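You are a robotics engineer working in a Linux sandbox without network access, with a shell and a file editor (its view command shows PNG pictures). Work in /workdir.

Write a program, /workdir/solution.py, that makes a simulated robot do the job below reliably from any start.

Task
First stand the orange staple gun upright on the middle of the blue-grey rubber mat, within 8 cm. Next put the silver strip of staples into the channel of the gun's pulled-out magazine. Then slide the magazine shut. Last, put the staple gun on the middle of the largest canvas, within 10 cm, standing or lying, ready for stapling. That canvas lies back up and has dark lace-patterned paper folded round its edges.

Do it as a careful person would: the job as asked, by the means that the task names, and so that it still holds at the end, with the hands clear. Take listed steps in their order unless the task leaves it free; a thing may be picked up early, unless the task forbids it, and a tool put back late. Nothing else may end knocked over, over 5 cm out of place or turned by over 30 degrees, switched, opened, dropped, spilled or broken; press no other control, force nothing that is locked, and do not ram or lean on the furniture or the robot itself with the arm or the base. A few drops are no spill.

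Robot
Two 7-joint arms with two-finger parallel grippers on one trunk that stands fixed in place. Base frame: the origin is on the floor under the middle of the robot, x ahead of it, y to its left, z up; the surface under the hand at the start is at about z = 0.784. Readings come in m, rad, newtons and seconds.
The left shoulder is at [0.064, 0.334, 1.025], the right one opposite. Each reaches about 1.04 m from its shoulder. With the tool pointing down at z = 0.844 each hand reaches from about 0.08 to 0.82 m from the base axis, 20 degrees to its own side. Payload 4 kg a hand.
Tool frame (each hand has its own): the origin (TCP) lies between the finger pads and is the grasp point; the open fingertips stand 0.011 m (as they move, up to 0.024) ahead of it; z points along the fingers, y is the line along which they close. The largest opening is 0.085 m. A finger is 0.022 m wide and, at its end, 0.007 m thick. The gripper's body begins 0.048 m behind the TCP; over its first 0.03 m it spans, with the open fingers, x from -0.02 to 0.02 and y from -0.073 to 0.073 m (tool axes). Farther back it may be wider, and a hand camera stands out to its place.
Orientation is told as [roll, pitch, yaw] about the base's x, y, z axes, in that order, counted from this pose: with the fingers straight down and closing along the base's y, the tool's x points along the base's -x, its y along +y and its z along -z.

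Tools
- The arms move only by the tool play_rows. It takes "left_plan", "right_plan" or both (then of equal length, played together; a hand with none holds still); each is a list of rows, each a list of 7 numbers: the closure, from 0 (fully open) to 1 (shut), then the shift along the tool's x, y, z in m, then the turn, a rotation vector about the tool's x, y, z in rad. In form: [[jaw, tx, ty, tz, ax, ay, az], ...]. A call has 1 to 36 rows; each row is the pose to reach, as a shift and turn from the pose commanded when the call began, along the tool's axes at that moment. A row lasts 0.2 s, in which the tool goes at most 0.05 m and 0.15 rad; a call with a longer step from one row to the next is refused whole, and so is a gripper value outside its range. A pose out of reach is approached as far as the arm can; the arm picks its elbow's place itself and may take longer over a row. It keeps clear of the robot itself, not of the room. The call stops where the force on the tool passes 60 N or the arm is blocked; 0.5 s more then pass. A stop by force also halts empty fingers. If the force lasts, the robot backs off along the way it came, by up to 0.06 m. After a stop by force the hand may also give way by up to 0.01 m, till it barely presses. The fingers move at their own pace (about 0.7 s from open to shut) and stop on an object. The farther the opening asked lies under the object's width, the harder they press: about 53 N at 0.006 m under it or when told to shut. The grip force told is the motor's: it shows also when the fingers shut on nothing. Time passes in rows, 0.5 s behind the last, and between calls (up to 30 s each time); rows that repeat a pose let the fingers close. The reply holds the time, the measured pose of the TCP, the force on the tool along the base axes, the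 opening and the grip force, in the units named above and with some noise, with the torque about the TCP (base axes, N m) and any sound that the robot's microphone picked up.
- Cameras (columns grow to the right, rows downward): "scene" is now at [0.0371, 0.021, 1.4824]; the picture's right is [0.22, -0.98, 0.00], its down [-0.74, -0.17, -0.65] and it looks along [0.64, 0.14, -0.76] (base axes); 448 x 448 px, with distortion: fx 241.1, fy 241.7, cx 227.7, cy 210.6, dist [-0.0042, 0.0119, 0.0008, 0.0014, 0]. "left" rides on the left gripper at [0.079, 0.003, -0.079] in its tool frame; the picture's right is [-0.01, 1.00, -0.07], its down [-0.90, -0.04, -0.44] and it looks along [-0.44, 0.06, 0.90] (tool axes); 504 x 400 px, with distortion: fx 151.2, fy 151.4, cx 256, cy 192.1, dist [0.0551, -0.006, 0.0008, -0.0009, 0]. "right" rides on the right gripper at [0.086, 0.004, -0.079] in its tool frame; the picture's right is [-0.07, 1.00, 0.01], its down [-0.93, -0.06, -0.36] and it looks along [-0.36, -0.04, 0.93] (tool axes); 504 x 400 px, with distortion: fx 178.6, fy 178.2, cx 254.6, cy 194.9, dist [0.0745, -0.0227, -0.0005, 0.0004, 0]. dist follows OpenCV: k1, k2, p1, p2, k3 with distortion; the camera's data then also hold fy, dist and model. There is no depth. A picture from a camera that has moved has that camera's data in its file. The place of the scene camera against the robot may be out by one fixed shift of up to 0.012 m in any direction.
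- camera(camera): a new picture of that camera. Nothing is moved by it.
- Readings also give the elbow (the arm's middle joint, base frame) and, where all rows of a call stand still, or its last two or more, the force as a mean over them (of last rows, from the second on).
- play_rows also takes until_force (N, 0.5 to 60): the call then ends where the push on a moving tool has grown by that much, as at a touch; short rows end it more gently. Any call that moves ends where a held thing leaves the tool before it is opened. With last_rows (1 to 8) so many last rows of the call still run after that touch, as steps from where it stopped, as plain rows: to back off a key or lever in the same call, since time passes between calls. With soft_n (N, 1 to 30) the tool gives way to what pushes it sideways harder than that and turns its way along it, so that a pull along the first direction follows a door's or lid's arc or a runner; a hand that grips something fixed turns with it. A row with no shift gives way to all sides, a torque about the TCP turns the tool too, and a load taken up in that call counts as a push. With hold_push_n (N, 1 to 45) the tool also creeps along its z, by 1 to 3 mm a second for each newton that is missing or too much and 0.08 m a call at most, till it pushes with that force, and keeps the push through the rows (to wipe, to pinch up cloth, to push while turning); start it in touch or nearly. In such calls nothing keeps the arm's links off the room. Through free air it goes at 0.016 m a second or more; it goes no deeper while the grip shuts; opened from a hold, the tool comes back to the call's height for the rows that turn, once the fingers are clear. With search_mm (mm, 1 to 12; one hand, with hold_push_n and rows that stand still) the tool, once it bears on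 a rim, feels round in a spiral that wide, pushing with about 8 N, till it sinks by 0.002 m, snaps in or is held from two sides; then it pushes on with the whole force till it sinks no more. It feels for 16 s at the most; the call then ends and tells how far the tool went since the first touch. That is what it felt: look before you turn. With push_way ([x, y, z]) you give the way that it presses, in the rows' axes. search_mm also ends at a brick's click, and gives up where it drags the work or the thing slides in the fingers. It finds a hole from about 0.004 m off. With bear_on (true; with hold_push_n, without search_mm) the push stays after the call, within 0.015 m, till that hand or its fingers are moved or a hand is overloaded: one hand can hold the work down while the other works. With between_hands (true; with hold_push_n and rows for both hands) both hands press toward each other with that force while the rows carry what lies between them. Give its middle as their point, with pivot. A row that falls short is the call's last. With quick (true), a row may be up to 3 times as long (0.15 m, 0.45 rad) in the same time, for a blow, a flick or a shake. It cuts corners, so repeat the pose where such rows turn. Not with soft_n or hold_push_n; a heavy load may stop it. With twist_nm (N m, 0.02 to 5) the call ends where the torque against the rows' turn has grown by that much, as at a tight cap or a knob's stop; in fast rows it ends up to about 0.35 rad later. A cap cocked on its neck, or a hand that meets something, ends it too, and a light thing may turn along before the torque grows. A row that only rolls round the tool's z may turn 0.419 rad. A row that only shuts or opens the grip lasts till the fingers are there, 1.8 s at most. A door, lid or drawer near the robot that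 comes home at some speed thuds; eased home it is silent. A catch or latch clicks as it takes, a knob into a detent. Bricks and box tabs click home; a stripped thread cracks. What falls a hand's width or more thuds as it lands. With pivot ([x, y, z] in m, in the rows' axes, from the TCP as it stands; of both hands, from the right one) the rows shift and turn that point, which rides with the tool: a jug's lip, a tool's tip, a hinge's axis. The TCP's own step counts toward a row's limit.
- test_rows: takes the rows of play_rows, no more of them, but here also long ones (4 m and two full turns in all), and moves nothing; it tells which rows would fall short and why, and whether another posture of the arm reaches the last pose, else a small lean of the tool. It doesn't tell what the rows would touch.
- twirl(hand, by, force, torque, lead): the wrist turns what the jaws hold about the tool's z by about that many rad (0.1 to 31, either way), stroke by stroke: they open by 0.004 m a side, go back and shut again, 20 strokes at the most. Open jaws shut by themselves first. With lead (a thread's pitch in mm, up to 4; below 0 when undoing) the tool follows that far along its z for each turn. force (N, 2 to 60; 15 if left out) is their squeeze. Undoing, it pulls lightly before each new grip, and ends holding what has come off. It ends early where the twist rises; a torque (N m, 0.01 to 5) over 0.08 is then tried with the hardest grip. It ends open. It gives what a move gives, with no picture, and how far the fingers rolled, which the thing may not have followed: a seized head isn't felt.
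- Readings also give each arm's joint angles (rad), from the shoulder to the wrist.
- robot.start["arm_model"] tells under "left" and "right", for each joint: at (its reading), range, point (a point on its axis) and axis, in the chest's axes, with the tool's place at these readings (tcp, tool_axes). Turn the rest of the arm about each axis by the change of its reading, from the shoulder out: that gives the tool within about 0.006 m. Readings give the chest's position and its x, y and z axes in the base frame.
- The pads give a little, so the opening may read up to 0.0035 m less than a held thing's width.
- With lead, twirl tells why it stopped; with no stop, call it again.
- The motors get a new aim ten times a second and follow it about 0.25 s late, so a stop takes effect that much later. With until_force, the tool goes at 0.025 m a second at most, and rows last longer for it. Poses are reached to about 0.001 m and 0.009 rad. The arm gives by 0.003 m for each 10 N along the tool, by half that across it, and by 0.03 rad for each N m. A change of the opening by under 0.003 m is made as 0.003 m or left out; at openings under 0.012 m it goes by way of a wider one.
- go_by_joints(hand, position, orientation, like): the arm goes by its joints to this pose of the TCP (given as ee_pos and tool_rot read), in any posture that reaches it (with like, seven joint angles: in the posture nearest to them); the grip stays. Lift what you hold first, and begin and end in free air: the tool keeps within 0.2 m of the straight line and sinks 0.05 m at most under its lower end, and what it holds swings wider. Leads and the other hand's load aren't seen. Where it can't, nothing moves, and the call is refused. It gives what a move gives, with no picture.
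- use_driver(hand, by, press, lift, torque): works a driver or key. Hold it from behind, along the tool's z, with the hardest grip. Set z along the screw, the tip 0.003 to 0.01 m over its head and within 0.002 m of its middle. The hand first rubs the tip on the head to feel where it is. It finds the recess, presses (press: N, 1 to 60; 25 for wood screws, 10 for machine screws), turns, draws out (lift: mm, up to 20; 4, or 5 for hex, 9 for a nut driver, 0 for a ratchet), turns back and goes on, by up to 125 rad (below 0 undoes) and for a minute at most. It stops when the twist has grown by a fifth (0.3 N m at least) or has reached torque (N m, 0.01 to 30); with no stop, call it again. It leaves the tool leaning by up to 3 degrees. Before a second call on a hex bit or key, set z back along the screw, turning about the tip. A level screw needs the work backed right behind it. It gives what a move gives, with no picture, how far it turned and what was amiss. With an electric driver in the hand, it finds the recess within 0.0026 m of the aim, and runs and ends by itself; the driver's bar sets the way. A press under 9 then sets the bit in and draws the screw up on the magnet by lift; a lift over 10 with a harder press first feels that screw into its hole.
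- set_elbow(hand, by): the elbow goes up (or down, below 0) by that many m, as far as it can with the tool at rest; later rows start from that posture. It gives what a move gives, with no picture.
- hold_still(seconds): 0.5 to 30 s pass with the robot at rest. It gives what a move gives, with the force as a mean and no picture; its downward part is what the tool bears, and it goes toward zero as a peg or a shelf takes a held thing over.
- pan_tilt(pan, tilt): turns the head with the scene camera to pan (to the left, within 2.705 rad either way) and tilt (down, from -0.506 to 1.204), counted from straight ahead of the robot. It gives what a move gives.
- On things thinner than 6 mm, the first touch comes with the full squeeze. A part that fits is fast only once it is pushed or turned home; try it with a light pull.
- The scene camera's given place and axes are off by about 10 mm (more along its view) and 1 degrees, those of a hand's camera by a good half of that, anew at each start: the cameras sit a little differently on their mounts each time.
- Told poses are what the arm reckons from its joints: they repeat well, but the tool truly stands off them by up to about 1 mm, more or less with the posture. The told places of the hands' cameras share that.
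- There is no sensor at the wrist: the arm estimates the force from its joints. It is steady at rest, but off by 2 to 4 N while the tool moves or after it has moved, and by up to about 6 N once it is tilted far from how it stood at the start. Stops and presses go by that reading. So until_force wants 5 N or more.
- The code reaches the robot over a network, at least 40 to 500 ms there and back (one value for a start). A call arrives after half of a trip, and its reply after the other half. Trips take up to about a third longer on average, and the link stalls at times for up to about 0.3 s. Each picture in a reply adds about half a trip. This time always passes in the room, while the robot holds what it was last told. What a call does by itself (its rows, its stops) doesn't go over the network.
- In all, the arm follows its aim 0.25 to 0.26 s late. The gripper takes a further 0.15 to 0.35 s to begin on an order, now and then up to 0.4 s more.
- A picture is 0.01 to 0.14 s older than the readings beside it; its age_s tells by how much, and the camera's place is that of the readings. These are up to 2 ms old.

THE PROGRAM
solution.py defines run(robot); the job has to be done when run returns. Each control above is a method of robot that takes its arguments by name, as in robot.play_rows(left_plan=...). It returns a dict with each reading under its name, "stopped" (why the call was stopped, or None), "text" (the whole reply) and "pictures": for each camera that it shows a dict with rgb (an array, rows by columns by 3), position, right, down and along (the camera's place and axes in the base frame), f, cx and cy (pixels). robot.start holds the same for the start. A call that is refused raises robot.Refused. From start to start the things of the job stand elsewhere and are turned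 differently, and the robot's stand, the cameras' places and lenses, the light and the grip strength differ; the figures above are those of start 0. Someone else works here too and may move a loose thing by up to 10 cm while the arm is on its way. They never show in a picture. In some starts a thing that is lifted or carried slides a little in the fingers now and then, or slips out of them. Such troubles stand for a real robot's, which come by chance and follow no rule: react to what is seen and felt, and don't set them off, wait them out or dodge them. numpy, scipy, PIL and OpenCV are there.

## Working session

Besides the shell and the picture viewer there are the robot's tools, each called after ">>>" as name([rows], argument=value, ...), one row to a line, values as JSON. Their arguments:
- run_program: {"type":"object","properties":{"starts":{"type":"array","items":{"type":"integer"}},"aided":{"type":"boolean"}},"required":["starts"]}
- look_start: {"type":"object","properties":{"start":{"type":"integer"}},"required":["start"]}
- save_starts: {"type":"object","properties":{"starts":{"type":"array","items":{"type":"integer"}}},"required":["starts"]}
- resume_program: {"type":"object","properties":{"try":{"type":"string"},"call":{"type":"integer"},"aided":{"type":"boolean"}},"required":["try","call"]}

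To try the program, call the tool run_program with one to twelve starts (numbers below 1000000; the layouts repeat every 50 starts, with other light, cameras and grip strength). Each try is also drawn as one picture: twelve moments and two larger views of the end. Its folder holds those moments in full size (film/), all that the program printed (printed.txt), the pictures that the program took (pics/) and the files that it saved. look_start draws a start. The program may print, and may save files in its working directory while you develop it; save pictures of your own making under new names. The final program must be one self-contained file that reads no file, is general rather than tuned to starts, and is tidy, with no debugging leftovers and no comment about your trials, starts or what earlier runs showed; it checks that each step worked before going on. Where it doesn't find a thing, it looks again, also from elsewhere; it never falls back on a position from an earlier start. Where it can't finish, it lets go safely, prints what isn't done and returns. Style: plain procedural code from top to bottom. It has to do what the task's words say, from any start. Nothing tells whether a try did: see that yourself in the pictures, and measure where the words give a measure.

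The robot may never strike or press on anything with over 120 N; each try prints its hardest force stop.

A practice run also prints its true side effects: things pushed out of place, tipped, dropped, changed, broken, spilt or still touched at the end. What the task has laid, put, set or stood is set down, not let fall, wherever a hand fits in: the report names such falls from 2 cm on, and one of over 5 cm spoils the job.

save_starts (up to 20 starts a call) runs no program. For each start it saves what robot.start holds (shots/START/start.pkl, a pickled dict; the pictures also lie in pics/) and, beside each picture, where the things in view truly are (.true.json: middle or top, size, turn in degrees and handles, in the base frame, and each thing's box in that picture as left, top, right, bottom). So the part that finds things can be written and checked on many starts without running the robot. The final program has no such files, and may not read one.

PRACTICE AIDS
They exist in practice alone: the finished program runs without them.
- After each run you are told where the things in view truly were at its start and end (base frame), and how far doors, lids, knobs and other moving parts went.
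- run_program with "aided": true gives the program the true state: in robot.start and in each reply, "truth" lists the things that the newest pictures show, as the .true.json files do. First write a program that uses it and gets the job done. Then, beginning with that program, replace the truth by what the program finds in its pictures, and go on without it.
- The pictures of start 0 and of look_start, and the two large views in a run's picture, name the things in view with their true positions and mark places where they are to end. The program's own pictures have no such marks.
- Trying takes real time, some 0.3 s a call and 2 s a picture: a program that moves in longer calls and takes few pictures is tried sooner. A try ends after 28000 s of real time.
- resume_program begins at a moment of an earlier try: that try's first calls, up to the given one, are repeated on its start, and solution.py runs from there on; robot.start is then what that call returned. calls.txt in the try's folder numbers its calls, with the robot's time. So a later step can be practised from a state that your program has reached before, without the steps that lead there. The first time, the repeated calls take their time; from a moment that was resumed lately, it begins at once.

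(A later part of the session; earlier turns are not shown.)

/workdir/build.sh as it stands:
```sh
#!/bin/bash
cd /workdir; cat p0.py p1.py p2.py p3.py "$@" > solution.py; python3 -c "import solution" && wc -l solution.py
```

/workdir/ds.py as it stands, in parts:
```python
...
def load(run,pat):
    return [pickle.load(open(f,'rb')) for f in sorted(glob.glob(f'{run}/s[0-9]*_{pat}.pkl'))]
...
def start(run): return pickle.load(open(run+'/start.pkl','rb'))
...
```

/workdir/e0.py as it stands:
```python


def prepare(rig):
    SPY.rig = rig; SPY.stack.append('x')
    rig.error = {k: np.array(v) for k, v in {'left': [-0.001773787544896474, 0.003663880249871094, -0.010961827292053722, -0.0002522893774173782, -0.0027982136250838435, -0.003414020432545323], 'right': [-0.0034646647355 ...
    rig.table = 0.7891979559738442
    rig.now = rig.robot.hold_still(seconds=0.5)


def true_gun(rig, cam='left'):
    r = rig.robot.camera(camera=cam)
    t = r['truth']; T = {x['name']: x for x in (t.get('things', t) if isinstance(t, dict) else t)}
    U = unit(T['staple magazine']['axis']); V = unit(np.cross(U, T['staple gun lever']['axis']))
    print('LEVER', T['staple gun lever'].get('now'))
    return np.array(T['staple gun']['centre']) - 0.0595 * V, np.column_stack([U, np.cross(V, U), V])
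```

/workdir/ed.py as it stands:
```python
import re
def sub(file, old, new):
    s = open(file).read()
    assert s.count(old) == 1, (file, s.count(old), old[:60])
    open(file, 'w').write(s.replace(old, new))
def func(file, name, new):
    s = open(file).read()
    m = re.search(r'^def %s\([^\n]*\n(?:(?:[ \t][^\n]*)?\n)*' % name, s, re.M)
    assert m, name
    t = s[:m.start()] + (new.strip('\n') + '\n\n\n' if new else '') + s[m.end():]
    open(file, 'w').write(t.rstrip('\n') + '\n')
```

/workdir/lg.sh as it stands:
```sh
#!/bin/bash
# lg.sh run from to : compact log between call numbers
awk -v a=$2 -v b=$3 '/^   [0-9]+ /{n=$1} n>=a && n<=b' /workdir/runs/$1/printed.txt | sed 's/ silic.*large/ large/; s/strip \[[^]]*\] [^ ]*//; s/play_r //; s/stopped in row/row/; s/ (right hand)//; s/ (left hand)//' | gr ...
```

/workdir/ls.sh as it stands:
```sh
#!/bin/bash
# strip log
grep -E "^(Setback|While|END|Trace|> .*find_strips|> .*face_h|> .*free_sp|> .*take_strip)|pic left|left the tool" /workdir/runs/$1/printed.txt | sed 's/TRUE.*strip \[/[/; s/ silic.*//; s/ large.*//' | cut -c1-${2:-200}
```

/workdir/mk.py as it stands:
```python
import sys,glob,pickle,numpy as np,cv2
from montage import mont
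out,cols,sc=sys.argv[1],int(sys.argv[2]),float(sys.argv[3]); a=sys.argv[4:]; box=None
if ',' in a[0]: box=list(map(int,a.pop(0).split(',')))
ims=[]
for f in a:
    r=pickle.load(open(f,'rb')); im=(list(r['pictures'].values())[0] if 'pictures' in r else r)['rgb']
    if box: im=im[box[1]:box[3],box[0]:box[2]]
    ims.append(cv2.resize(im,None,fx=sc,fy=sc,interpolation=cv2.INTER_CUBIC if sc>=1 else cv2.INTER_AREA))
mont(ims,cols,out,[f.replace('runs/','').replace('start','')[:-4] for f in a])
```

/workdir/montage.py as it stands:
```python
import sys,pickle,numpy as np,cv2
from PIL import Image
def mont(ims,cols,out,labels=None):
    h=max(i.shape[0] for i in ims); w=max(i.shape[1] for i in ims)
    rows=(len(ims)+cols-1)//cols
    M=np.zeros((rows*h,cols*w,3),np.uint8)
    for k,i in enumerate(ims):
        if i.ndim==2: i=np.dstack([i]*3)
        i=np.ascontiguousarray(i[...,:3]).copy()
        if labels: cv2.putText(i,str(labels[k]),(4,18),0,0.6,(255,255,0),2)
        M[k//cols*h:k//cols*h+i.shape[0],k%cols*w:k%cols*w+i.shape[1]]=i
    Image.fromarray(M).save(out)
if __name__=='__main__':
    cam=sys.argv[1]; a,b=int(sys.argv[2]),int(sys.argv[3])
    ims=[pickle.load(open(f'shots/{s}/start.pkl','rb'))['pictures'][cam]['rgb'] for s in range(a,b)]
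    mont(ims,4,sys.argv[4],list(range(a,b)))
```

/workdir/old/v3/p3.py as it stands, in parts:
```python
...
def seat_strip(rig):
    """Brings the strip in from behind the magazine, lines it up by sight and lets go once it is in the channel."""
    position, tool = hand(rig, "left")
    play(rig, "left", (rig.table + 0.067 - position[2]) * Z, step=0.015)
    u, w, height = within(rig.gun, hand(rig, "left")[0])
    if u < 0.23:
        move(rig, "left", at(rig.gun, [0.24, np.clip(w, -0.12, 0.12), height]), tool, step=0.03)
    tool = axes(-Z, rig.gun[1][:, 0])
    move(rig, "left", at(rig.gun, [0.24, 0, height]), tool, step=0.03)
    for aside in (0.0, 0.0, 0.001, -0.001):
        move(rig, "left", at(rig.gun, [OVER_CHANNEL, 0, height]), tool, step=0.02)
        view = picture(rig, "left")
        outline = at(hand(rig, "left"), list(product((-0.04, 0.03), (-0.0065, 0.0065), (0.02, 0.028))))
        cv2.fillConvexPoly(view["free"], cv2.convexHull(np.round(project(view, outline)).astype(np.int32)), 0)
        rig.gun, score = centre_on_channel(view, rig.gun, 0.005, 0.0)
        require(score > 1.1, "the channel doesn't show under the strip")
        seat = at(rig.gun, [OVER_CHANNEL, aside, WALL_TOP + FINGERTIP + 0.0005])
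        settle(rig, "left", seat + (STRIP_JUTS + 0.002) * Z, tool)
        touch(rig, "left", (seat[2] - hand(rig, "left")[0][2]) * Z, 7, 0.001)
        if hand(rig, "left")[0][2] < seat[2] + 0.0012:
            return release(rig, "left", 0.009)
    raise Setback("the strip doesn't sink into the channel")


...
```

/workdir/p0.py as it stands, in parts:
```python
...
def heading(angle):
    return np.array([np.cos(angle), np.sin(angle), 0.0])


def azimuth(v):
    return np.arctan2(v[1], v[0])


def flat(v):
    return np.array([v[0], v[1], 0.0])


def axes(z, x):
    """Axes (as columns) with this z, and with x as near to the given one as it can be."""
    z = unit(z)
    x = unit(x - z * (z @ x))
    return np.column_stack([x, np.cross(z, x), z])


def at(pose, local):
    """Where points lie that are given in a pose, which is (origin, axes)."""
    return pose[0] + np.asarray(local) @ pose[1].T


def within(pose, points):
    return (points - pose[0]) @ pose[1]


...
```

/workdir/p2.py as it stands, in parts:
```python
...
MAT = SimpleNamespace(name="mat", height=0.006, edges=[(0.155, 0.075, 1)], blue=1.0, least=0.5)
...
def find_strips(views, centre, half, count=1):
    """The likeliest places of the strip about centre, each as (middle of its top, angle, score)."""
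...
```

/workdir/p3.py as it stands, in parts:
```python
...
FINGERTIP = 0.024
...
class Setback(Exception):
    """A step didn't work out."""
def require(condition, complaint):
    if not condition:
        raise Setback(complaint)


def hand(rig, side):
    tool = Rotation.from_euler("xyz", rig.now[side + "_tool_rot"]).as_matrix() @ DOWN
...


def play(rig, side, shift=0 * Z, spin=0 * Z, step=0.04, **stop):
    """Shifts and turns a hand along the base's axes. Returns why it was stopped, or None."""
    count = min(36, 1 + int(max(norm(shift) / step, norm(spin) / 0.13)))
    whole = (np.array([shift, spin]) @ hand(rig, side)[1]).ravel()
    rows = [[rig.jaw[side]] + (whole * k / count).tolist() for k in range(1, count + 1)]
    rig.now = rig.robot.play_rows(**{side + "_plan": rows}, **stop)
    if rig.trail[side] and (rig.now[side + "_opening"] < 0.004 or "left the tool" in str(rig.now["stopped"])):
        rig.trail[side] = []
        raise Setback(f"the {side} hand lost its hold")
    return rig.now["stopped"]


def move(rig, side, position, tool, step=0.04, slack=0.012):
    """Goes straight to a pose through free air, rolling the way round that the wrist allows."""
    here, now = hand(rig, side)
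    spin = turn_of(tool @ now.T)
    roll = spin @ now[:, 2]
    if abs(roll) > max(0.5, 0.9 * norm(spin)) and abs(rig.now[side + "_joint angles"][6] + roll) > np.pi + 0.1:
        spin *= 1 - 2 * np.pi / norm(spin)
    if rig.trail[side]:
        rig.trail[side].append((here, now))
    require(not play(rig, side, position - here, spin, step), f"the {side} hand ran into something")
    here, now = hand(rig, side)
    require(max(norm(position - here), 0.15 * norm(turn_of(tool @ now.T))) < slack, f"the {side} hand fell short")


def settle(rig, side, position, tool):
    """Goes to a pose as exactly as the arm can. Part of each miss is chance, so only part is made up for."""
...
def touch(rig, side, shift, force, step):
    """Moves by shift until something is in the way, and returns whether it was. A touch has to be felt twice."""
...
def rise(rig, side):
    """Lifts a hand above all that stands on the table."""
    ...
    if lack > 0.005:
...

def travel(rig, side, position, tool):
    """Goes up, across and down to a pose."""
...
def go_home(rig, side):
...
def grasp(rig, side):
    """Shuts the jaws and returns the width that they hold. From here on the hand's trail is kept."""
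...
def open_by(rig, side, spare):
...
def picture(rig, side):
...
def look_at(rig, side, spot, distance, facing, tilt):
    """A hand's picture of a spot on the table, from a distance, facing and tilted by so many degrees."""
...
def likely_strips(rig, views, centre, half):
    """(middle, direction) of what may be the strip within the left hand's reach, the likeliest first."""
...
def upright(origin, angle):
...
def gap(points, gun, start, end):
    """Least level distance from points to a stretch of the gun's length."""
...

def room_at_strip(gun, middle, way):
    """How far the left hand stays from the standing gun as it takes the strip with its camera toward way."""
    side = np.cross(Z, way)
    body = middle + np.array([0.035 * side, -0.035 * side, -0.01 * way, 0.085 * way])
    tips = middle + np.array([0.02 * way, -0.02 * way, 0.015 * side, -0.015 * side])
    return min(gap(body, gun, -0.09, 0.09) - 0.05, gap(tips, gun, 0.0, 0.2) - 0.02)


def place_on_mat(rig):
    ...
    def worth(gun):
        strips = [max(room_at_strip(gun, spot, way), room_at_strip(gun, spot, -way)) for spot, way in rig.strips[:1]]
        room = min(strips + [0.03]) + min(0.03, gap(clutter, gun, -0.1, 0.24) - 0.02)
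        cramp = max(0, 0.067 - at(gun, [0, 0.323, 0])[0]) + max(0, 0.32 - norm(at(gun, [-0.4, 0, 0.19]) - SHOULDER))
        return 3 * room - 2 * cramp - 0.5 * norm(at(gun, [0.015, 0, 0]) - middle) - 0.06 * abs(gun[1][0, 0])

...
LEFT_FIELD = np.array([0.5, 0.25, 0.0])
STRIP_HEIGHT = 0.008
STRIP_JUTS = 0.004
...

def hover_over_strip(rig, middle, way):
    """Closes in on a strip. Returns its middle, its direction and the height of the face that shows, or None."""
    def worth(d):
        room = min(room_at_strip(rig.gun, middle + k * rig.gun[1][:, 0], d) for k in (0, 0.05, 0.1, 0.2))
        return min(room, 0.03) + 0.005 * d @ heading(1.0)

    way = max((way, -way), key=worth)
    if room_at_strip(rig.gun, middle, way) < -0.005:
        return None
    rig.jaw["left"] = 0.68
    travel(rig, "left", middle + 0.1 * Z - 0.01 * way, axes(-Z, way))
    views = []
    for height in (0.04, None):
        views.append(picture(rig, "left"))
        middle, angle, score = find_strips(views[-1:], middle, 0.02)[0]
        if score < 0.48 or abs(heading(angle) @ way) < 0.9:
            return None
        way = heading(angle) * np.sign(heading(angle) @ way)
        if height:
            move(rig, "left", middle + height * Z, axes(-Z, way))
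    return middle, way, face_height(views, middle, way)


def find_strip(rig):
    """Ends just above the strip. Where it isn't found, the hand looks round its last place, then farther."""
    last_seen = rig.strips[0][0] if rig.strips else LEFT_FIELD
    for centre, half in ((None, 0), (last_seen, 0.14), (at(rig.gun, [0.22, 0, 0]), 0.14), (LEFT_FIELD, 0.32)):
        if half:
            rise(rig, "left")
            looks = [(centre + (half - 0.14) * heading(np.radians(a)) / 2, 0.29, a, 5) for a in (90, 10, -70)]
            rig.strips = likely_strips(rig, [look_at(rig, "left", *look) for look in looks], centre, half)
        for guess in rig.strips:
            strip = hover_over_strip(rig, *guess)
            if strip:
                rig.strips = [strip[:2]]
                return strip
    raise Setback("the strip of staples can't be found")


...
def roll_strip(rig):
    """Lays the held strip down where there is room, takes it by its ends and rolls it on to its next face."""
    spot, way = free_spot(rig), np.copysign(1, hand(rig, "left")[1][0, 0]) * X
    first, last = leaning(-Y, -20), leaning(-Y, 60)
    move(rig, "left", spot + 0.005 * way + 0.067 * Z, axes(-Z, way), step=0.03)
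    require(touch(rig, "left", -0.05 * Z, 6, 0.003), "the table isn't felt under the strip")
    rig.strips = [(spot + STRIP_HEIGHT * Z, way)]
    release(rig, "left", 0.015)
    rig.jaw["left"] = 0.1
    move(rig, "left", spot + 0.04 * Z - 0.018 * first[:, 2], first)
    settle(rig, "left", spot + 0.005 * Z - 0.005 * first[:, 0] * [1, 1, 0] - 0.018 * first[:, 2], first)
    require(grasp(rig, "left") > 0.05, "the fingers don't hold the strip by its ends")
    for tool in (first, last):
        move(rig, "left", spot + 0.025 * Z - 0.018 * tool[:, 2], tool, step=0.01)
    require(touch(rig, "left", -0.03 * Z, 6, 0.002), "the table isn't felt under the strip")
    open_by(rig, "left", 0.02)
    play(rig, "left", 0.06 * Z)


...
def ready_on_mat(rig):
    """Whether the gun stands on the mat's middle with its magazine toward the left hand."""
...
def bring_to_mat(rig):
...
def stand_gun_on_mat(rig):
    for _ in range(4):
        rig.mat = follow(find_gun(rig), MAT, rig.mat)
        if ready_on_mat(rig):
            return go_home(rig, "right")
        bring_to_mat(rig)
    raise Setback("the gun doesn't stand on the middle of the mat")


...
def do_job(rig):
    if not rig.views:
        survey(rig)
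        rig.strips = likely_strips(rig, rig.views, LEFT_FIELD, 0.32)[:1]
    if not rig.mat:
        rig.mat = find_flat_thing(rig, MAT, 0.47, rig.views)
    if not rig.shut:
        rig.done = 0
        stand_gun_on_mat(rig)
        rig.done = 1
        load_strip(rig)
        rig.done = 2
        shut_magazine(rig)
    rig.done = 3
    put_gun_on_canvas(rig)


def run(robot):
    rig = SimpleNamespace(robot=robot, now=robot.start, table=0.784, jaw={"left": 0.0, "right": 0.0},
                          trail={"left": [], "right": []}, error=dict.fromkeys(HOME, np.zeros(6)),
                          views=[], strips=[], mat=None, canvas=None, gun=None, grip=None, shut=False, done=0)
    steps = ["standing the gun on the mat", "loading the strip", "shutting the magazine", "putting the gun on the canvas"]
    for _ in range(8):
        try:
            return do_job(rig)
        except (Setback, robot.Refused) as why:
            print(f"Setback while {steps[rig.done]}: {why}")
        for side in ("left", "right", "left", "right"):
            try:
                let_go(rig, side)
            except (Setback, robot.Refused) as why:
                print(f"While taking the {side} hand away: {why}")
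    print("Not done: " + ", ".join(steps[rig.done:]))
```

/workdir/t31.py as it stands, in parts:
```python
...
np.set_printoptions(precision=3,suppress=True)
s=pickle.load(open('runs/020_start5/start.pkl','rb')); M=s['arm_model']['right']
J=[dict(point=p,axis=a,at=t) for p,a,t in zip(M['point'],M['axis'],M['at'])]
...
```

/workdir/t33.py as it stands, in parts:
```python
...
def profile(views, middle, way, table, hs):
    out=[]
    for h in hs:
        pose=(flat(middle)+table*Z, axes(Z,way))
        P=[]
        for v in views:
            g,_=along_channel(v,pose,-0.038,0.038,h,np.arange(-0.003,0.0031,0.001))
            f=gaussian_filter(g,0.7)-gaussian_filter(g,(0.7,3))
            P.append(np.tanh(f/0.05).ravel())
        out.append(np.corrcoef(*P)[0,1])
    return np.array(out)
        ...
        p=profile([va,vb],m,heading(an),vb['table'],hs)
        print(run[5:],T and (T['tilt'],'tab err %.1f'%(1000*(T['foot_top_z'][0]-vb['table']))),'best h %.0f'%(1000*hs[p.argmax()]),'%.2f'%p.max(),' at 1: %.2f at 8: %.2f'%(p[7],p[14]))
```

```bash
cd /workdir && ./lg.sh 025_start5 36 56 190;  ./lg.sh 025_start5 79 112 190 | grep -v "^>"; grep -E "centre_on" runs/025_start5/printed.txt | cut -c1-150; ./lg.sh 025_start5 174 182 190; python3 mk.py v/a.png 3 1 runs/025_start5/s0{42,97}_*.pkl runs/025_start5/s163*.pkl
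```

```text
   36 L t298 [0.3621, 0.065, 0.9992] F[0.1, -1.2, 0.8] o0.0274/0 q[ 1.    0.27  0.37  1.71 -0.1   1.18 -3.05] el1.43   
   37 L t299 [0.3612, 0.0638, 0.8971] F[-0.7, 0.1, 1.6] o0.0274/0 q[ 1.02  0.41  0.4   1.89 -0.21  0.88 -2.96] el1.41   
   39 pic left TRUE ([ 0.394  -0.068   0.7945] rpy[ 0.   0.  91.1])  large [0.982, 0.049, 0.798] 93.0/0
> hover_over_strip/find_strips (([0.3512 0.0702 0.7972] 2.4086 0.5970)) 2.1s
   40 L t304 [0.3548, 0.0675, 0.8455] F[0.9, -1.8, 18.6] o0.0274/0 q[ 1.02  0.48  0.42  2.01 -0.32  0.67 -2.81] el1.40   
   42 pic left TRUE ([ 0.3938 -0.068   0.7945] rpy[-1.7  0.  91.1])  large [0.982, 0.049, 0.798] 93.0/0
> hover_over_strip/find_strips (([0.3504 0.071  0.7972] 2.3736 0.8562)) 2.1s
> hover_over_strip/face_height 0.7942 0.1s
> find_strip/hover_over_strip ([0.3504 0.071  0.7972] [-0.7193  0.6947  0.    ] 0.7942) 4.4s
> take_strip/find_strip ([0.3504 0.071  0.7972] [-0.7193  0.6947  0.    ] 0.7942) 8.0s
   43 L t309 [0.347, 0.0727, 0.837] F[-1.8, -3.0, 26.7] o0.0274/0 q[ 1.02  0.49  0.4   2.04 -0.32  0.65 -2.78] el1.39   
   44 L t310 [0.3471, 0.0728, 0.8351] F[-2.2, -3.2, 28.4] o0.0274/0 q[ 1.02  0.5   0.41  2.03 -0.32  0.66 -2.78] el1.39   
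   45 L t311 [0.3476, 0.0744, 0.8337] F[-1.9, -2.9, 29.5] o0.0274/0 q[ 1.02  0.5   0.4   2.04 -0.32  0.65 -2.77] el1.39   
   46 L t312 [0.3462, 0.0745, 0.8328] F[-2.3, -2.7, 30.3] o0.0274/0 q[ 1.02  0.5   0.4   2.04 -0.32  0.65 -2.78] el1.39   
   47 L t312 [0.3474, 0.0738, 0.8327] F[-2.7, -2.5, 30.4] o0.0274/0 q[ 1.02  0.51  0.41  2.03 -0.32  0.66 -2.78] el1.39   
   48 L t315 [0.3519, 0.0688, 0.8363] F[-0.1, -2.3, 25.9] o0.0274/0 q[ 1.    0.48  0.38  2.07 -0.35  0.58 -2.74] el1.40 6 row 9: the force on the tool changed by as much 
   49 L t317 [0.3536, 0.0656, 0.8383] F[-1.0, -0.8, 21.4] o0.0274/0 q[ 0.98  0.46  0.36  2.11 -0.38  0.52 -2.71] el1.40 6 row 8: the force on the tool changed by as much 
   50 L t318 [0.3553, 0.0705, 0.8425] F[1.0, 8.8, 22.4] o0.0274/0 q[ 1.01  0.49  0.41  2.01 -0.34  0.69 -2.77] el1.39   
   51 L t319 [0.3549, 0.0702, 0.8421] F[0.5, 14.4, 24.3] o0.0274/0 q[ 1.    0.5   0.41  2.   -0.34  0.7  -2.77] el1.39   
   52 L t320 [0.3547, 0.0661, 0.8427] F[0.9, 11.6, 23.6] o0.0274/0 q[ 1.02  0.5   0.42  1.99 -0.33  0.7  -2.78] el1.39   
   53 L t321 [0.3534, 0.0661, 0.8422] F[0.8, 12.3, 23.5] o0.0274/0 q[ 1.04  0.5   0.42  2.   -0.32  0.7  -2.79] el1.39   
   54 L t321 [0.3538, 0.0659, 0.8425] F[0.8, 12.5, 23.7] o0.0274/0 q[ 1.04  0.51  0.43  1.99 -0.31  0.71 -2.8 ] el1.39   
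   55 L t323 [0.3533, 0.0652, 0.8424] F[0.7, 11.1, 23.8] o0.0000/14 q[ 1.04  0.51  0.42  1.98 -0.31  0.71 -2.79] el1.39   
Setback while loading the strip: the left hand shut on nothing
   56 L t324 [0.3541, 0.0645, 0.8426] F[1.1, 10.2, 23.8] o0.0101/0 q[ 1.03  0.51  0.42  1.98 -0.31  0.72 -2.79] el1.39   
   79 L t371 [0.3448, 0.0768, 0.8251] F[0.4, -1.0, 1.4] o0.0274/0 q[ 1.02  0.53  0.41  2.02 -0.33  0.67 -2.81] el1.39   
   80 L t372 [0.3461, 0.0742, 0.8291] F[0.6, -1.2, 0.1] o0.0274/0 q[ 1.03  0.53  0.42  2.01 -0.32  0.68 -2.82] el1.39   
   81 L t372 [0.347, 0.0746, 0.8305] F[0.2, -0.5, -0.4] o0.0274/0 q[ 1.02  0.52  0.41  2.03 -0.33  0.66 -2.81] el1.39   
   82 L t373 [0.3469, 0.0745, 0.8316] F[0.2, -0.5, -0.3] o0.0274/0 q[ 1.03  0.51  0.41  2.03 -0.32  0.67 -2.81] el1.39   
   83 L t374 [0.3479, 0.0728, 0.8319] F[0.5, -0.5, 0.1] o0.0274/0 q[ 1.03  0.52  0.42  2.02 -0.32  0.67 -2.81] el1.39   
   84 L t377 [0.3474, 0.0734, 0.8129] F[0.5, -0.1, 0.9] o0.0274/0 q[ 1.01  0.56  0.39  2.04 -0.36  0.61 -2.79] el1.38 6 row 13: the force on the tool changed by as muc 
   85 L t379 [0.3474, 0.0735, 0.8129] F[0.4, -0.3, 0.9] o0.0274/0 q[ 1.01  0.56  0.39  2.04 -0.36  0.62 -2.78] el1.38 6 row 3: the force on the tool changed by as much 
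   86 L t380 [0.3475, 0.0733, 0.8175] F[-0.1, -0.3, 0.2] o0.0274/0 q[ 1.02  0.54  0.4   2.04 -0.35  0.61 -2.79] el1.38   
   87 L t380 [0.3477, 0.0734, 0.8164] F[0.4, -0.5, 0.3] o0.0274/0 q[ 1.01  0.55  0.4   2.04 -0.35  0.62 -2.79] el1.38   
   88 L t381 [0.3476, 0.0734, 0.8163] F[0.5, -0.5, 0.3] o0.0274/0 q[ 1.01  0.55  0.4   2.04 -0.35  0.62 -2.79] el1.38   
   89 L t382 [0.3475, 0.0736, 0.8174] F[0.6, -0.3, 0.2] o0.0274/0 q[ 1.01  0.54  0.39  2.05 -0.36  0.61 -2.78] el1.38   
   90 L t383 [0.3476, 0.0734, 0.8175] F[0.6, 0.2, 0.4] o0.0274/0 q[ 1.01  0.55  0.4   2.04 -0.35  0.63 -2.78] el1.38   
   91 L t384 [0.3474, 0.0735, 0.817] F[0.4, 0.3, 1.1] o0.0112/20 q[ 1.01  0.55  0.4   2.04 -0.35  0.63 -2.78] el1.38   
   92 L t386 [0.3465, 0.0737, 0.8563] F[-0.7, -1.3, -0.5] o0.0112/20 q[ 1.06  0.47  0.45  2.   -0.29  0.74 -2.83] el1.40   
   93 L t387 [0.3463, 0.1656, 0.8559] F[-1.0, -1.2, 0.8] o0.0112/19 q[ 0.9   0.37  0.48  2.18 -0.28  0.65 -2.64] el1.42   
   94 L t389 [0.3918, 0.1639, 0.8555] F[-0.7, 0.5, 0.7] o0.0112/20 q[ 0.65  0.42  0.25  2.04 -0.16  0.7  -1.86] el1.41   
   95 L t391 [0.3924, 0.0775, 0.8567] F[0.6, -0.2, 0.2] o0.0112/20 q[ 0.82  0.5   0.24  1.89 -0.17  0.77 -2.05] el1.39   
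   97 pic left TRUE ([ 0.3888 -0.0784  0.8138] rpy[94.7 -3.4 47.8])  large [0.982, 0.049, 0.798] 93.0/0
Setback while loading the strip: the channel doesn't show under the strip
   98 L t394 [0.391, 0.1643, 0.8554] F[-1.1, -1.1, 0.2] o0.0112/20 q[ 0.65  0.42  0.26  2.05 -0.17  0.69 -1.86] el1.41   
   99 L t396 [0.3463, 0.1651, 0.8556] F[-0.5, -0.9, 0.4] o0.0112/20 q[ 0.89  0.37  0.48  2.18 -0.28  0.65 -2.64] el1.42   
   100 L t398 [0.3462, 0.0736, 0.8558] F[-0.5, -0.4, -0.5] o0.0112/20 q[ 1.06  0.47  0.46  2.   -0.3   0.74 -2.83] el1.40   
   101 L t402 [0.3475, 0.0734, 0.8169] F[0.7, -0.9, 1.0] o0.0112/19 q[ 1.02  0.55  0.41  2.04 -0.36  0.63 -2.77] el1.38 7 row 16: the force on the tool changed by as muc 
   102 L t403 [0.3476, 0.0733, 0.8169] F[0.8, -1.0, 1.0] o0.0112/20 q[ 1.02  0.55  0.41  2.04 -0.36  0.63 -2.77] el1.38 7 row 3: the force on the tool changed by as much 
   103 L t404 [0.3475, 0.0733, 0.8169] F[0.9, -1.0, 0.4] o0.0205/0 q[ 1.02  0.55  0.41  2.04 -0.36  0.63 -2.77] el1.38   
   104 L t406 [0.3466, 0.0737, 0.8774] F[0.4, -0.2, 0.5] o0.0205/0 q[ 1.09  0.43  0.48  1.98 -0.27  0.81 -2.84] el1.41   
   105 L t408 [0.3467, 0.0729, 0.9991] F[-0.4, -0.5, -0.1] o0.0205/0 q[ 1.16  0.25  0.54  1.76 -0.14  1.17 -2.97] el1.43   
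   106 go_by_ L t419 [0.3302, 0.52, 1.0198] F[0.2, -1.6, 1.1] o0.0205/0 q[-0.    0.09  0.68  1.87 -0.07  1.2   0.7 ] el1.44   
   107 R t422 [0.1997, -0.1953, 1.0627] F[0.2, 1.0, -1.4] o0.0853/0 q[ 0.3  -0.5  -0.01  2.2  -0.29  1.24  0.99] el1.39   
   109 pic right TRUE 
   110 R t430 [0.297, -0.0223, 1.0353] F[0.5, 0.9, -0.5] o0.0853/0 q[ 1.19  0.31 -0.14  1.67  0.54  1.41 -2.1 ] el1.43   
   112 pic right TRUE 
> look_into_channel/centre_on_channel (([ 0.3936 -0.0668  0.7952] rpy[ 0.   0.  91.3]) 2.0317) 0.3s
> look_into_channel/centre_on_channel (([ 0.3922 -0.0748  0.7952] rpy[ 0.   0.  90.1]) 2.0775) 0.3s
> seat_strip/centre_on_channel (([ 0.3939 -0.0748  0.7949] rpy[ 0.   0.  90.1]) 0.1712) 0.0s
> look_into_channel/centre_on_channel (([ 0.4174 -0.0853  0.7952] rpy[ 0.  0. 91.]) 2.0453) 0.3s
   174 L t532 [0.3442, 0.0766, 0.8175] F[-0.1, -0.8, 0.8] o0.0277/0 q[ 1.08  0.55  0.49  2.06 -0.43  0.63 -2.71] el1.38   
   175 L t533 [0.3445, 0.0763, 0.8164] F[0.2, -0.7, 0.4] o0.0277/0 q[ 1.07  0.55  0.48  2.05 -0.43  0.64 -2.7 ] el1.38   
   176 L t534 [0.3445, 0.0763, 0.8164] F[0.2, -0.7, 0.5] o0.0112/20 q[ 1.07  0.55  0.48  2.05 -0.43  0.64 -2.7 ] el1.38   
   177 L t535 [0.3446, 0.0764, 0.8568] F[-1.0, -0.3, 0.2] o0.0112/20 q[ 1.12  0.47  0.55  2.01 -0.36  0.76 -2.76] el1.40   
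   178 L t537 [0.3426, 0.1535, 0.8567] F[-0.3, 0.9, 0.2] o0.0112/20 q[ 1.    0.39  0.57  2.17 -0.33  0.67 -2.61] el1.41   
> roll_strip/free_spot [0.52   0.25   0.7892] 0.0s
REFUSED play_rows {} row 1 steps farther than a row can; nothing moved
Setback while loading the strip: row 1 steps farther than a row can; nothing moved
   179 L t538 [0.3427, 0.153, 0.8564] F[-0.3, 1.0, -0.1] o0.0112/20 q[ 1.    0.39  0.57  2.17 -0.33  0.67 -2.61] el1.41   
   180 L t539 [0.3443, 0.0764, 0.8566] F[0.1, 0.2, 0.0] o0.0112/20 q[ 1.13  0.47  0.55  2.02 -0.36  0.75 -2.76] el1.40   
   181 L t543 [0.3444, 0.0764, 0.8167] F[0.6, 0.3, 1.4] o0.0112/20 q[ 1.08  0.55  0.49  2.06 -0.44  0.63 -2.69] el1.38 7 row 16: the force on the tool changed by as muc 
   182 L t544 [0.3447, 0.0762, 0.8167] F[0.5, 0.5, 1.3] o0.0112/20 q[ 1.08  0.55  0.49  2.06 -0.44  0.63 -2.69] el1.38 7 row 3: the force on the tool changed by as much 
```

View /workdir/v/a.png

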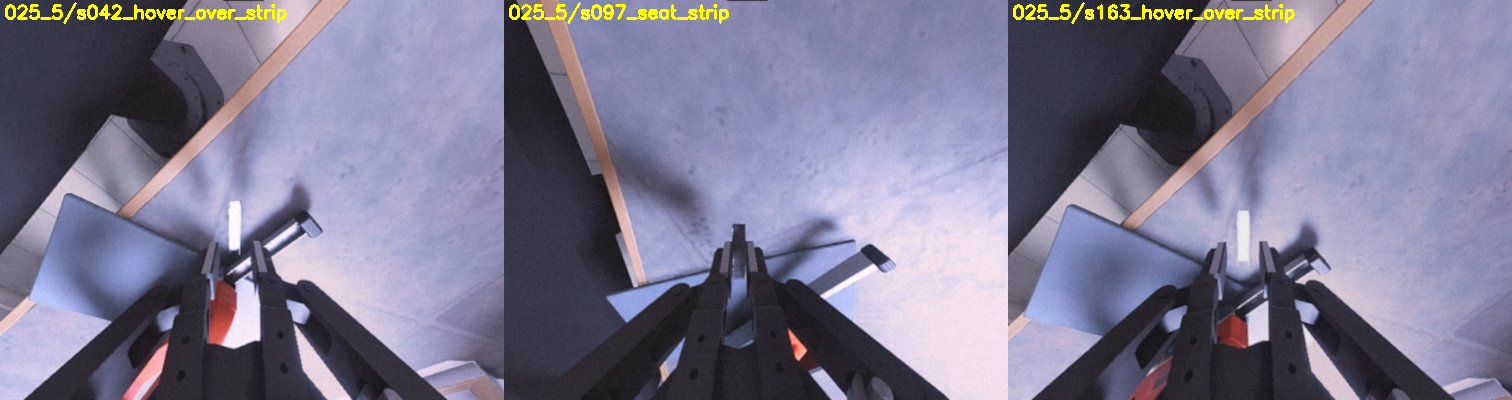

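```bash
cd /workdir && sed -i 's/along_channel/band/; s/T=tru(vb\[.r.\])\[.strip of staples.\]/T=tru(vb["r"]).get("strip of staples")/' t33.py && sed -i "s/at 8: %.2f'%(p\[7\],p\[14\]))/at 8: %.2f'%(p[7],p[14]), np.round(p[::2],2))/" t33.py && python3 t33.py 'runs/02[45]*'; python3 mk.py v/a.png 6 4 205,150,265,280 runs/025_start5/s{039,042,075,078,160,163}*.pkl
```

```text
024_start2 (0, 'tab err -0.9') best h 9 0.94  at 1: 0.09 at 8: 0.91 [-0.12 -0.16 -0.13 -0.02  0.18  0.44  0.71  0.91  0.91  0.77  0.47  0.15]
024_start4 (0, 'tab err -0.8') best h 7 0.95  at 1: 0.70 at 8: 0.95 [0.37 0.43 0.55 0.67 0.75 0.86 0.92 0.95 0.88 0.72 0.56 0.4 ]
024_start5 (0, 'tab err -0.2') best h 8 0.78  at 1: 0.42 at 8: 0.78 [ 0.06  0.1   0.19  0.34  0.49  0.65  0.75  0.78  0.69  0.5   0.26 -0.04]
024_start6 (0, 'tab err -0.3') best h 6 0.28  at 1: 0.21 at 8: 0.25 [ 0.04  0.09  0.14  0.19  0.23  0.27  0.28  0.25  0.21  0.11 -0.   -0.11]
024_start24 (0, 'tab err 0.4') best h 9 0.83  at 1: 0.03 at 8: 0.81 [-0.07 -0.12 -0.14 -0.05  0.15  0.4   0.65  0.81  0.78  0.55  0.23 -0.11]
024_start33 (0, 'tab err -0.7') best h 8 0.86  at 1: 0.34 at 8: 0.86 [-0.07 -0.02  0.08  0.26  0.43  0.61  0.78  0.86  0.83  0.67  0.43  0.16]
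025_start5 (180, 'tab err -0.2') best h 5 0.86  at 1: 0.78 at 8: 0.79 [0.46 0.54 0.64 0.75 0.81 0.86 0.85 0.79 0.71 0.63 0.53 0.47]
025_start5 (180, 'tab err -0.2') best h 4 0.86  at 1: 0.81 at 8: 0.74 [0.62 0.64 0.69 0.75 0.81 0.86 0.81 0.74 0.63 0.56 0.44 0.34]
025_start5 None best h 0 0.75  at 1: 0.74 at 8: 0.30 [ 0.67  0.67  0.72  0.75  0.71  0.6   0.45  0.3   0.13 -0.01 -0.13 -0.21]
```

View /workdir/v/a.png

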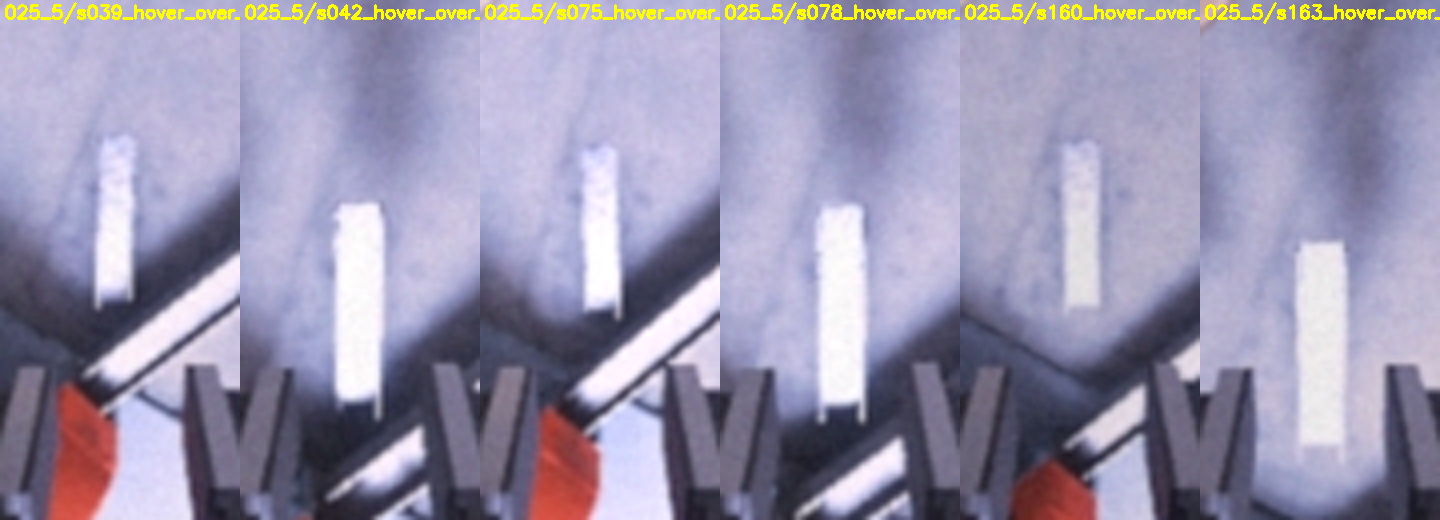

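```bash
cd /workdir && python3 - <<'E'
from ed import *
func('p2.py','face_height','')
func('p3.py','hover_over_strip','''
def hover_over_strip(rig, middle, way):
    """Closes in on a strip. Returns its middle and direction as seen from just above, or None."""
    def worth(d):
        room = min(room_at_strip(rig.gun, middle + k * rig.gun[1][:, 0], d) for k in (0, 0.05, 0.1, 0.2))
        return min(room, 0.03) + 0.005 * d @ heading(1.0)

    way = max((way, -way), key=worth)
    if room_at_strip(rig.gun, middle, way) < -0.02:
        return None
    rig.jaw["left"] = 0.68
    travel(rig, "left", middle + 0.1 * Z, axes(-Z, way))
    for height in (0.04, None):
        middle, angle, score = find_strips([picture(rig, "left")], middle, 0.02)[0]
        if score < 0.45 or abs(heading(angle) @ way) < 0.9:
            return None
        way = heading(angle) * np.sign(heading(angle) @ way)
        rig.strip = middle, way
        require(room_at_strip(rig.gun, middle, way) > 0, "the strip lies too close to the gun")
        if height:
            move(rig, "left", middle + height * Z, axes(-Z, way))
    return middle, way
''')
func('p3.py','take_strip','''
def crown_is_up(rig):
    """Feels with one fingertip whether the strip between the fingers is closed on top, and grasps it again."""
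    position, tool = hand(rig, "left")
    open_by(rig, "left", 0.007)
    aside = (rig.now["left_opening"] / 2 + 0.0033) * tool[:, 1]
    for shift in (0 * Z, aside):
        settle(rig, "left", position + shift + 0.009 * Z, tool)
    touch(rig, "left", -0.01 * Z, 6, 0.002)
    closed = hand(rig, "left")[0][2] > position[2] + 0.0015
    print('PROBE', hand(rig, "left")[0] - position)
    for shift in (aside + 0.009 * Z, 0.009 * Z):
        move(rig, "left", position + shift, tool, step=0.01)
    settle(rig, "left", position, tool)
    return grasp(rig, "left") > 0.0098 and closed


def take_strip(rig):
    """Lifts the strip by its sides, its lower half jutting out below the fingertips. Returns whether it is crown up."""
    middle, way = find_strip(rig)
    tool = axes(-Z, way)
    settle(rig, "left", middle + 0.005 * way + (FINGERTIP + 0.011) * Z, tool)
    require(touch(rig, "left", -0.03 * Z, 6, 0.002), "the table isn't felt under the strip")
    position = hand(rig, "left")[0]
    if abs(position[2] - FINGERTIP - rig.table) < 0.003:
        rig.gun = flat(rig.gun[0]) + (position[2] - FINGERTIP + MAT.height) * Z, rig.gun[1]
    settle(rig, "left", position + STRIP_JUTS * Z, tool)
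    width = grasp(rig, "left")
    require(0.007 < width < 0.0135, "the fingers don't hold the strip by its sides")
    right_way_up = width > 0.0098 and crown_is_up(rig)
    play(rig, "left", (rig.table + 0.067 - position[2]) * Z, step=0.015)
    u, w, height = within(rig.gun, hand(rig, "left")[0])
    if u < 0.23:
        move(rig, "left", at(rig.gun, [0.24, np.clip(w, -0.12, 0.12), height]), tool, step=0.03)
    return right_way_up
''')
sub('p3.py','rig.table + 0.067 - position[2]','rig.table + 0.063 - position[2]')
sub('p3.py','count = min(36, 1 + int(max(norm(shift) / step, norm(spin) / 0.13)))','count = min(36, 1 + int(max(norm(shift) / step, norm(spin) / 0.13)))')
E
python3 pre.py 020_start14 > e0.py
cat > e5.py <<'E'

def do_job(rig):
    prepare(rig)
    rig.gun = true_gun(rig); rig.gun = upright(rig.gun[0], azimuth(rig.gun[1][:, 0]))
    rise(rig, 'left')
    rig.views = [look_at(rig, 'left', LEFT_FIELD, 0.3, a, 5) for a in (-80, 0)]
    rig.mat = np.array([0.349, -0.02, rig.table + 0.006]), np.radians(93)
    rig.strips = [(np.array([0.46, 0.192, rig.table + 0.008]), heading(1.58))]
    try:
        for k in range(5):
            take_strip(rig)
            roll_strip(rig)
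    except (Setback, rig.robot.Refused) as e: print('Setback', e)
E
./build.sh dbg.py e0.py e5.py
```

```text
Traceback (most recent call last):
  File "<string>", line 1, in <module>
    import solution
  File "/workdir/solution.py", line 1226, in <module>
    face_height free_spot roll_strip come_up_to_gun check_grip leave_gun look_into_channel hover_over_strip find_strip take_strip seat_strip shut_magazine put_gun_on_canvas let_go do_job'''.split(): _wrap(_n)
                                                                                                                                                                                                       ~~~~~^^^^
  File "/workdir/solution.py", line 1217, in _wrap
    g = globals(); f = g[name]
                       ~^^^^^^
KeyError: 'face_height'
```

>>> resume_program(try="020_start14", call=117, aided=true)

```text
start 14: the program crashed; ended at 199 s after 0 calls; force stops 0; side effects: none; picture: runs/026_start14/film.png
truly, at the start (base frame, m): staple gun middle [0.525, -0.284, 0.799], turned -162.0 degrees; iron rest top [0.349, -0.02, 0.79], turned -177.0 degrees; strip of staples middle [0.475, 0.16, 0.789], turned -26.0 degrees; staple channel top [0.475, -0.135, 0.799], turned -162.0 degrees; staple magazine middle [0.481, -0.119, 0.799], slid to 0.095 (shut 0.0, open 0.095); large canvas middle [0.903, -0.057, 0.793], turned 84.0 degrees; staple gun lever middle [0.602, -0.282, 0.798], turned to -0.0 degrees (shut 0.0, open 27.0); silicone iron rest middle [0.349, -0.02, 0.788], turned -177.0 degrees
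truly, at the end (base frame, m): staple gun middle [0.39, -0.044, 0.85], turned 0.0 degrees; iron rest top [0.349, -0.02, 0.79], turned -177.0 degrees; strip of staples middle [0.46, 0.192, 0.789], turned -179.0 degrees; staple channel top [0.39, 0.103, 0.794], turned 0.0 degrees; staple magazine middle [0.39, 0.119, 0.798], slid to 0.095 (shut 0.0, open 0.095); large canvas middle [0.903, -0.057, 0.793], turned 84.0 degrees; staple gun lever middle [0.39, -0.038, 0.927], turned to -0.0 degrees (shut 0.0, open 27.0); silicone iron rest middle [0.349, -0.02, 0.788], turned -177.0 degrees; staple lifter middle [0.668, 0.418, 0.796], turned -5.0 degrees
truly, parts that move: staple magazine slides from 0 (shut) to 95 (open) mm: 95 at the start, 95 to 95 on the way, 95 at the end; staple gun lever turns from 0 (shut) to 27 (open) degrees: -0 at the start, -0 to -0 on the way, -0 at the end
Traceback (most recent call last):
  File "solution.py", line 1226, in <module>
    face_height free_spot roll_strip come_up_to_gun check_grip leave_gun look_into_channel hover_over_strip find_strip take_strip seat_strip shut_magazine put_gun_on_canvas let_go do_job'''.split(): _wrap(_n)
                                                                                                                                                                                                       ~~~~~^^^^
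  File "solution.py", line 1217, in _wrap
    g = globals(); f = g[name]
                       ~^^^^^^
KeyError: 'face_height'
```

```bash
cd /workdir && sed -i 's/(Setback|While/(PROBE|Setback|While/' ls.sh; ./ls.sh 026_start14 | head -70
```

```text
Traceback (most recent call last):
```

```bash
cd /workdir && python3 - <<'E'
from ed import *
import pickle
print(pickle.load(open('runs/020_start5/start.pkl','rb'))['arm_model']['left']['range'])
sub('dbg.py','face_height free_spot','crown_is_up free_spot')
sub('p3.py','''    require(not play(rig, side, position - here, spin, step), f"the {side} hand ran into something")
''','''    for share in ([1.0] if norm(spin) < 4.5 else [0.5, 0.5]):
        stopped = play(rig, side, share * (position - here), share * spin, step)
        require(not stopped, f"the {side} hand ran into something")
''')
func('p3.py','find_strip','''
def find_strip(rig):
    """Ends just above the strip. Where it isn't found, the hand looks round its last place, then farther."""
    if rig.strip and hover_over_strip(rig, *rig.strip):
        return
    last_seen = [(rig.strip[0], 0.14)] if rig.strip else []
    for centre, half in last_seen + [(at(rig.gun, [0.22, 0, 0]), 0.14), (LEFT_FIELD, 0.32)]:
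        rise(rig, "left")
        looks = [(centre + (half - 0.14) * heading(np.radians(a)) / 2, 0.29, a, 5) for a in (90, 10, -70)]
        views = [look_at(rig, "left", *look) for look in looks]
        if any(hover_over_strip(rig, *guess) for guess in likely_strips(rig, views, centre, half)):
            return
    raise Setback("the strip of staples can't be found")
''')
func('p3.py','hover_over_strip','''
def hover_over_strip(rig, middle, way):
    """Closes in on what may be the strip, and measures it from just above. Returns whether it is the strip."""
    def worth(d):
        room = min(room_at_strip(rig.gun, middle + k * rig.gun[1][:, 0], d) for k in (0, 0.05, 0.1, 0.2))
        return min(room, 0.03) + 0.003 * d @ heading(1.0)

    way = max((way, -way), key=worth)
    if room_at_strip(rig.gun, middle, way) < -0.025:
        return False
    rig.jaw["left"] = 0.68
    travel(rig, "left", middle + 0.11 * Z, axes(-Z, way))
    for height in (0.04, None):
        middle, angle, score = find_strips([picture(rig, "left")], middle, 0.02)[0]
        if score < 0.45 or abs(heading(angle) @ way) < 0.9:
            return False
        way = heading(angle) * np.sign(heading(angle) @ way)
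        rig.strip = middle, way
        rig.cramped = room_at_strip(rig.gun, middle, way) < 0
        require(not rig.cramped, "the strip lies too close to the gun")
        if height:
            move(rig, "left", middle + height * Z, axes(-Z, way))
    return True
''')
sub('p3.py','''    middle, way = find_strip(rig)
''','''    find_strip(rig)
    middle, way = rig.strip
''')
sub('p3.py','rig.strips = [(spot + STRIP_HEIGHT * Z, way)]','rig.strip = spot + STRIP_HEIGHT * Z, way')
sub('p3.py','rig.strips = likely_strips(rig, rig.views, LEFT_FIELD, 0.32)[:1]','rig.strip = next(iter(likely_strips(rig, rig.views, LEFT_FIELD, 0.32)), None)')
sub('p3.py','''        strips = [max(room_at_strip(gun, spot, way), room_at_strip(gun, spot, -way)) for spot, way in rig.strips[:1]]
        room = min(strips + [0.03]) + min(0.03, gap(clutter, gun, -0.1, 0.24) - 0.02)
''','''        room = min(0.03, gap(clutter, gun, -0.1, 0.24) - 0.02)
        if rig.strip:
            room += min(0.025, max(room_at_strip(gun, rig.strip[0], sign * rig.strip[1]) for sign in (1, -1)))
''')
sub('p3.py','views=[], strips=[], mat=None, canvas=None, gun=None, grip=None, shut=False, done=0)','views=[], strip=None, mat=None, canvas=None, gun=None, grip=None,\n                          cramped=False, shut=False, done=0)')
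func('p3.py','room_at_strip','''
def room_at_strip(gun, middle, way):
    """How far the left hand stays from the standing gun as it takes the strip with its camera toward way."""
    side = np.cross(Z, way)
    body = middle + np.array([0.025 * side, -0.025 * side, -0.003 * way, 0.075 * way])
    tips = middle + np.array([0.02 * way, -0.02 * way, 0.015 * side, -0.015 * side])
    return min(gap(body, gun, -0.08, 0.1) - 0.06, gap(tips, gun, 0.0, 0.2) - 0.018)
''')
sub('p3.py','''        if ready_on_mat(rig):
            return go_home(rig, "right")
        bring_to_mat(rig)
''','''        if ready_on_mat(rig) and not rig.cramped:
            return go_home(rig, "right")
        bring_to_mat(rig)
        rig.cramped = False
''')
sub('e5.py',"rig.strips = [(np.array([0.46, 0.192, rig.table + 0.008]), heading(1.58))]","rig.strip = (np.array([0.46, 0.192, rig.table + 0.008]), heading(1.58))")
E
grep -n "rig.strips" p3.py; ./build.sh dbg.py e0.py e5.py
```

```text
[[-3.05433, 3.05433], [-2.19911, 2.19911], [-3.05433, 3.05433], [0.03491, 2.53073], [-3.05433, 3.05433], [-2.04204, 2.04204], [-3.05433, 3.05433]]
1278 solution.py
```

>>> resume_program(try="020_start14", call=117, aided=true)

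```text
start 14: the program ran to its end; ended at 691 s after 329 calls; force stops 0; side effects: none; picture: runs/027_start14/film.png
truly, at the start (base frame, m): staple gun middle [0.525, -0.284, 0.799], turned -162.0 degrees; iron rest top [0.349, -0.02, 0.79], turned -177.0 degrees; strip of staples middle [0.475, 0.16, 0.789], turned -26.0 degrees; staple channel top [0.475, -0.135, 0.799], turned -162.0 degrees; staple magazine middle [0.481, -0.119, 0.799], slid to 0.095 (shut 0.0, open 0.095); large canvas middle [0.903, -0.057, 0.793], turned 84.0 degrees; staple gun lever middle [0.602, -0.282, 0.798], turned to -0.0 degrees (shut 0.0, open 27.0); silicone iron rest middle [0.349, -0.02, 0.788], turned -177.0 degrees
truly, at the end (base frame, m): staple gun middle [0.39, -0.044, 0.85], turned 0.0 degrees; iron rest top [0.349, -0.02, 0.79], turned -177.0 degrees; strip of staples middle [0.498, 0.251, 0.791], turned 88.0 degrees; staple channel top [0.39, 0.103, 0.794], turned 0.0 degrees; staple magazine middle [0.39, 0.119, 0.798], slid to 0.095 (shut 0.0, open 0.095); large canvas middle [0.903, -0.057, 0.793], turned 84.0 degrees; staple gun lever middle [0.39, -0.038, 0.927], turned to -0.0 degrees (shut 0.0, open 27.0); staple box middle [0.601, 0.527, 0.795], turned -113.0 degrees; staple lifter middle [0.668, 0.418, 0.796], turned -5.0 degrees; pine offcut middle [0.578, 0.655, 0.795], turned -9.0 degrees; silicone iron rest middle [0.349, -0.02, 0.788], turned -177.0 degrees
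truly, parts that move: staple magazine slides from 0 (shut) to 95 (open) mm: 95 at the start, 95 to 95 on the way, 95 at the end; staple gun lever turns from 0 (shut) to 27 (open) degrees: -0 at the start, -0 to -0 on the way, -0 at the end
```

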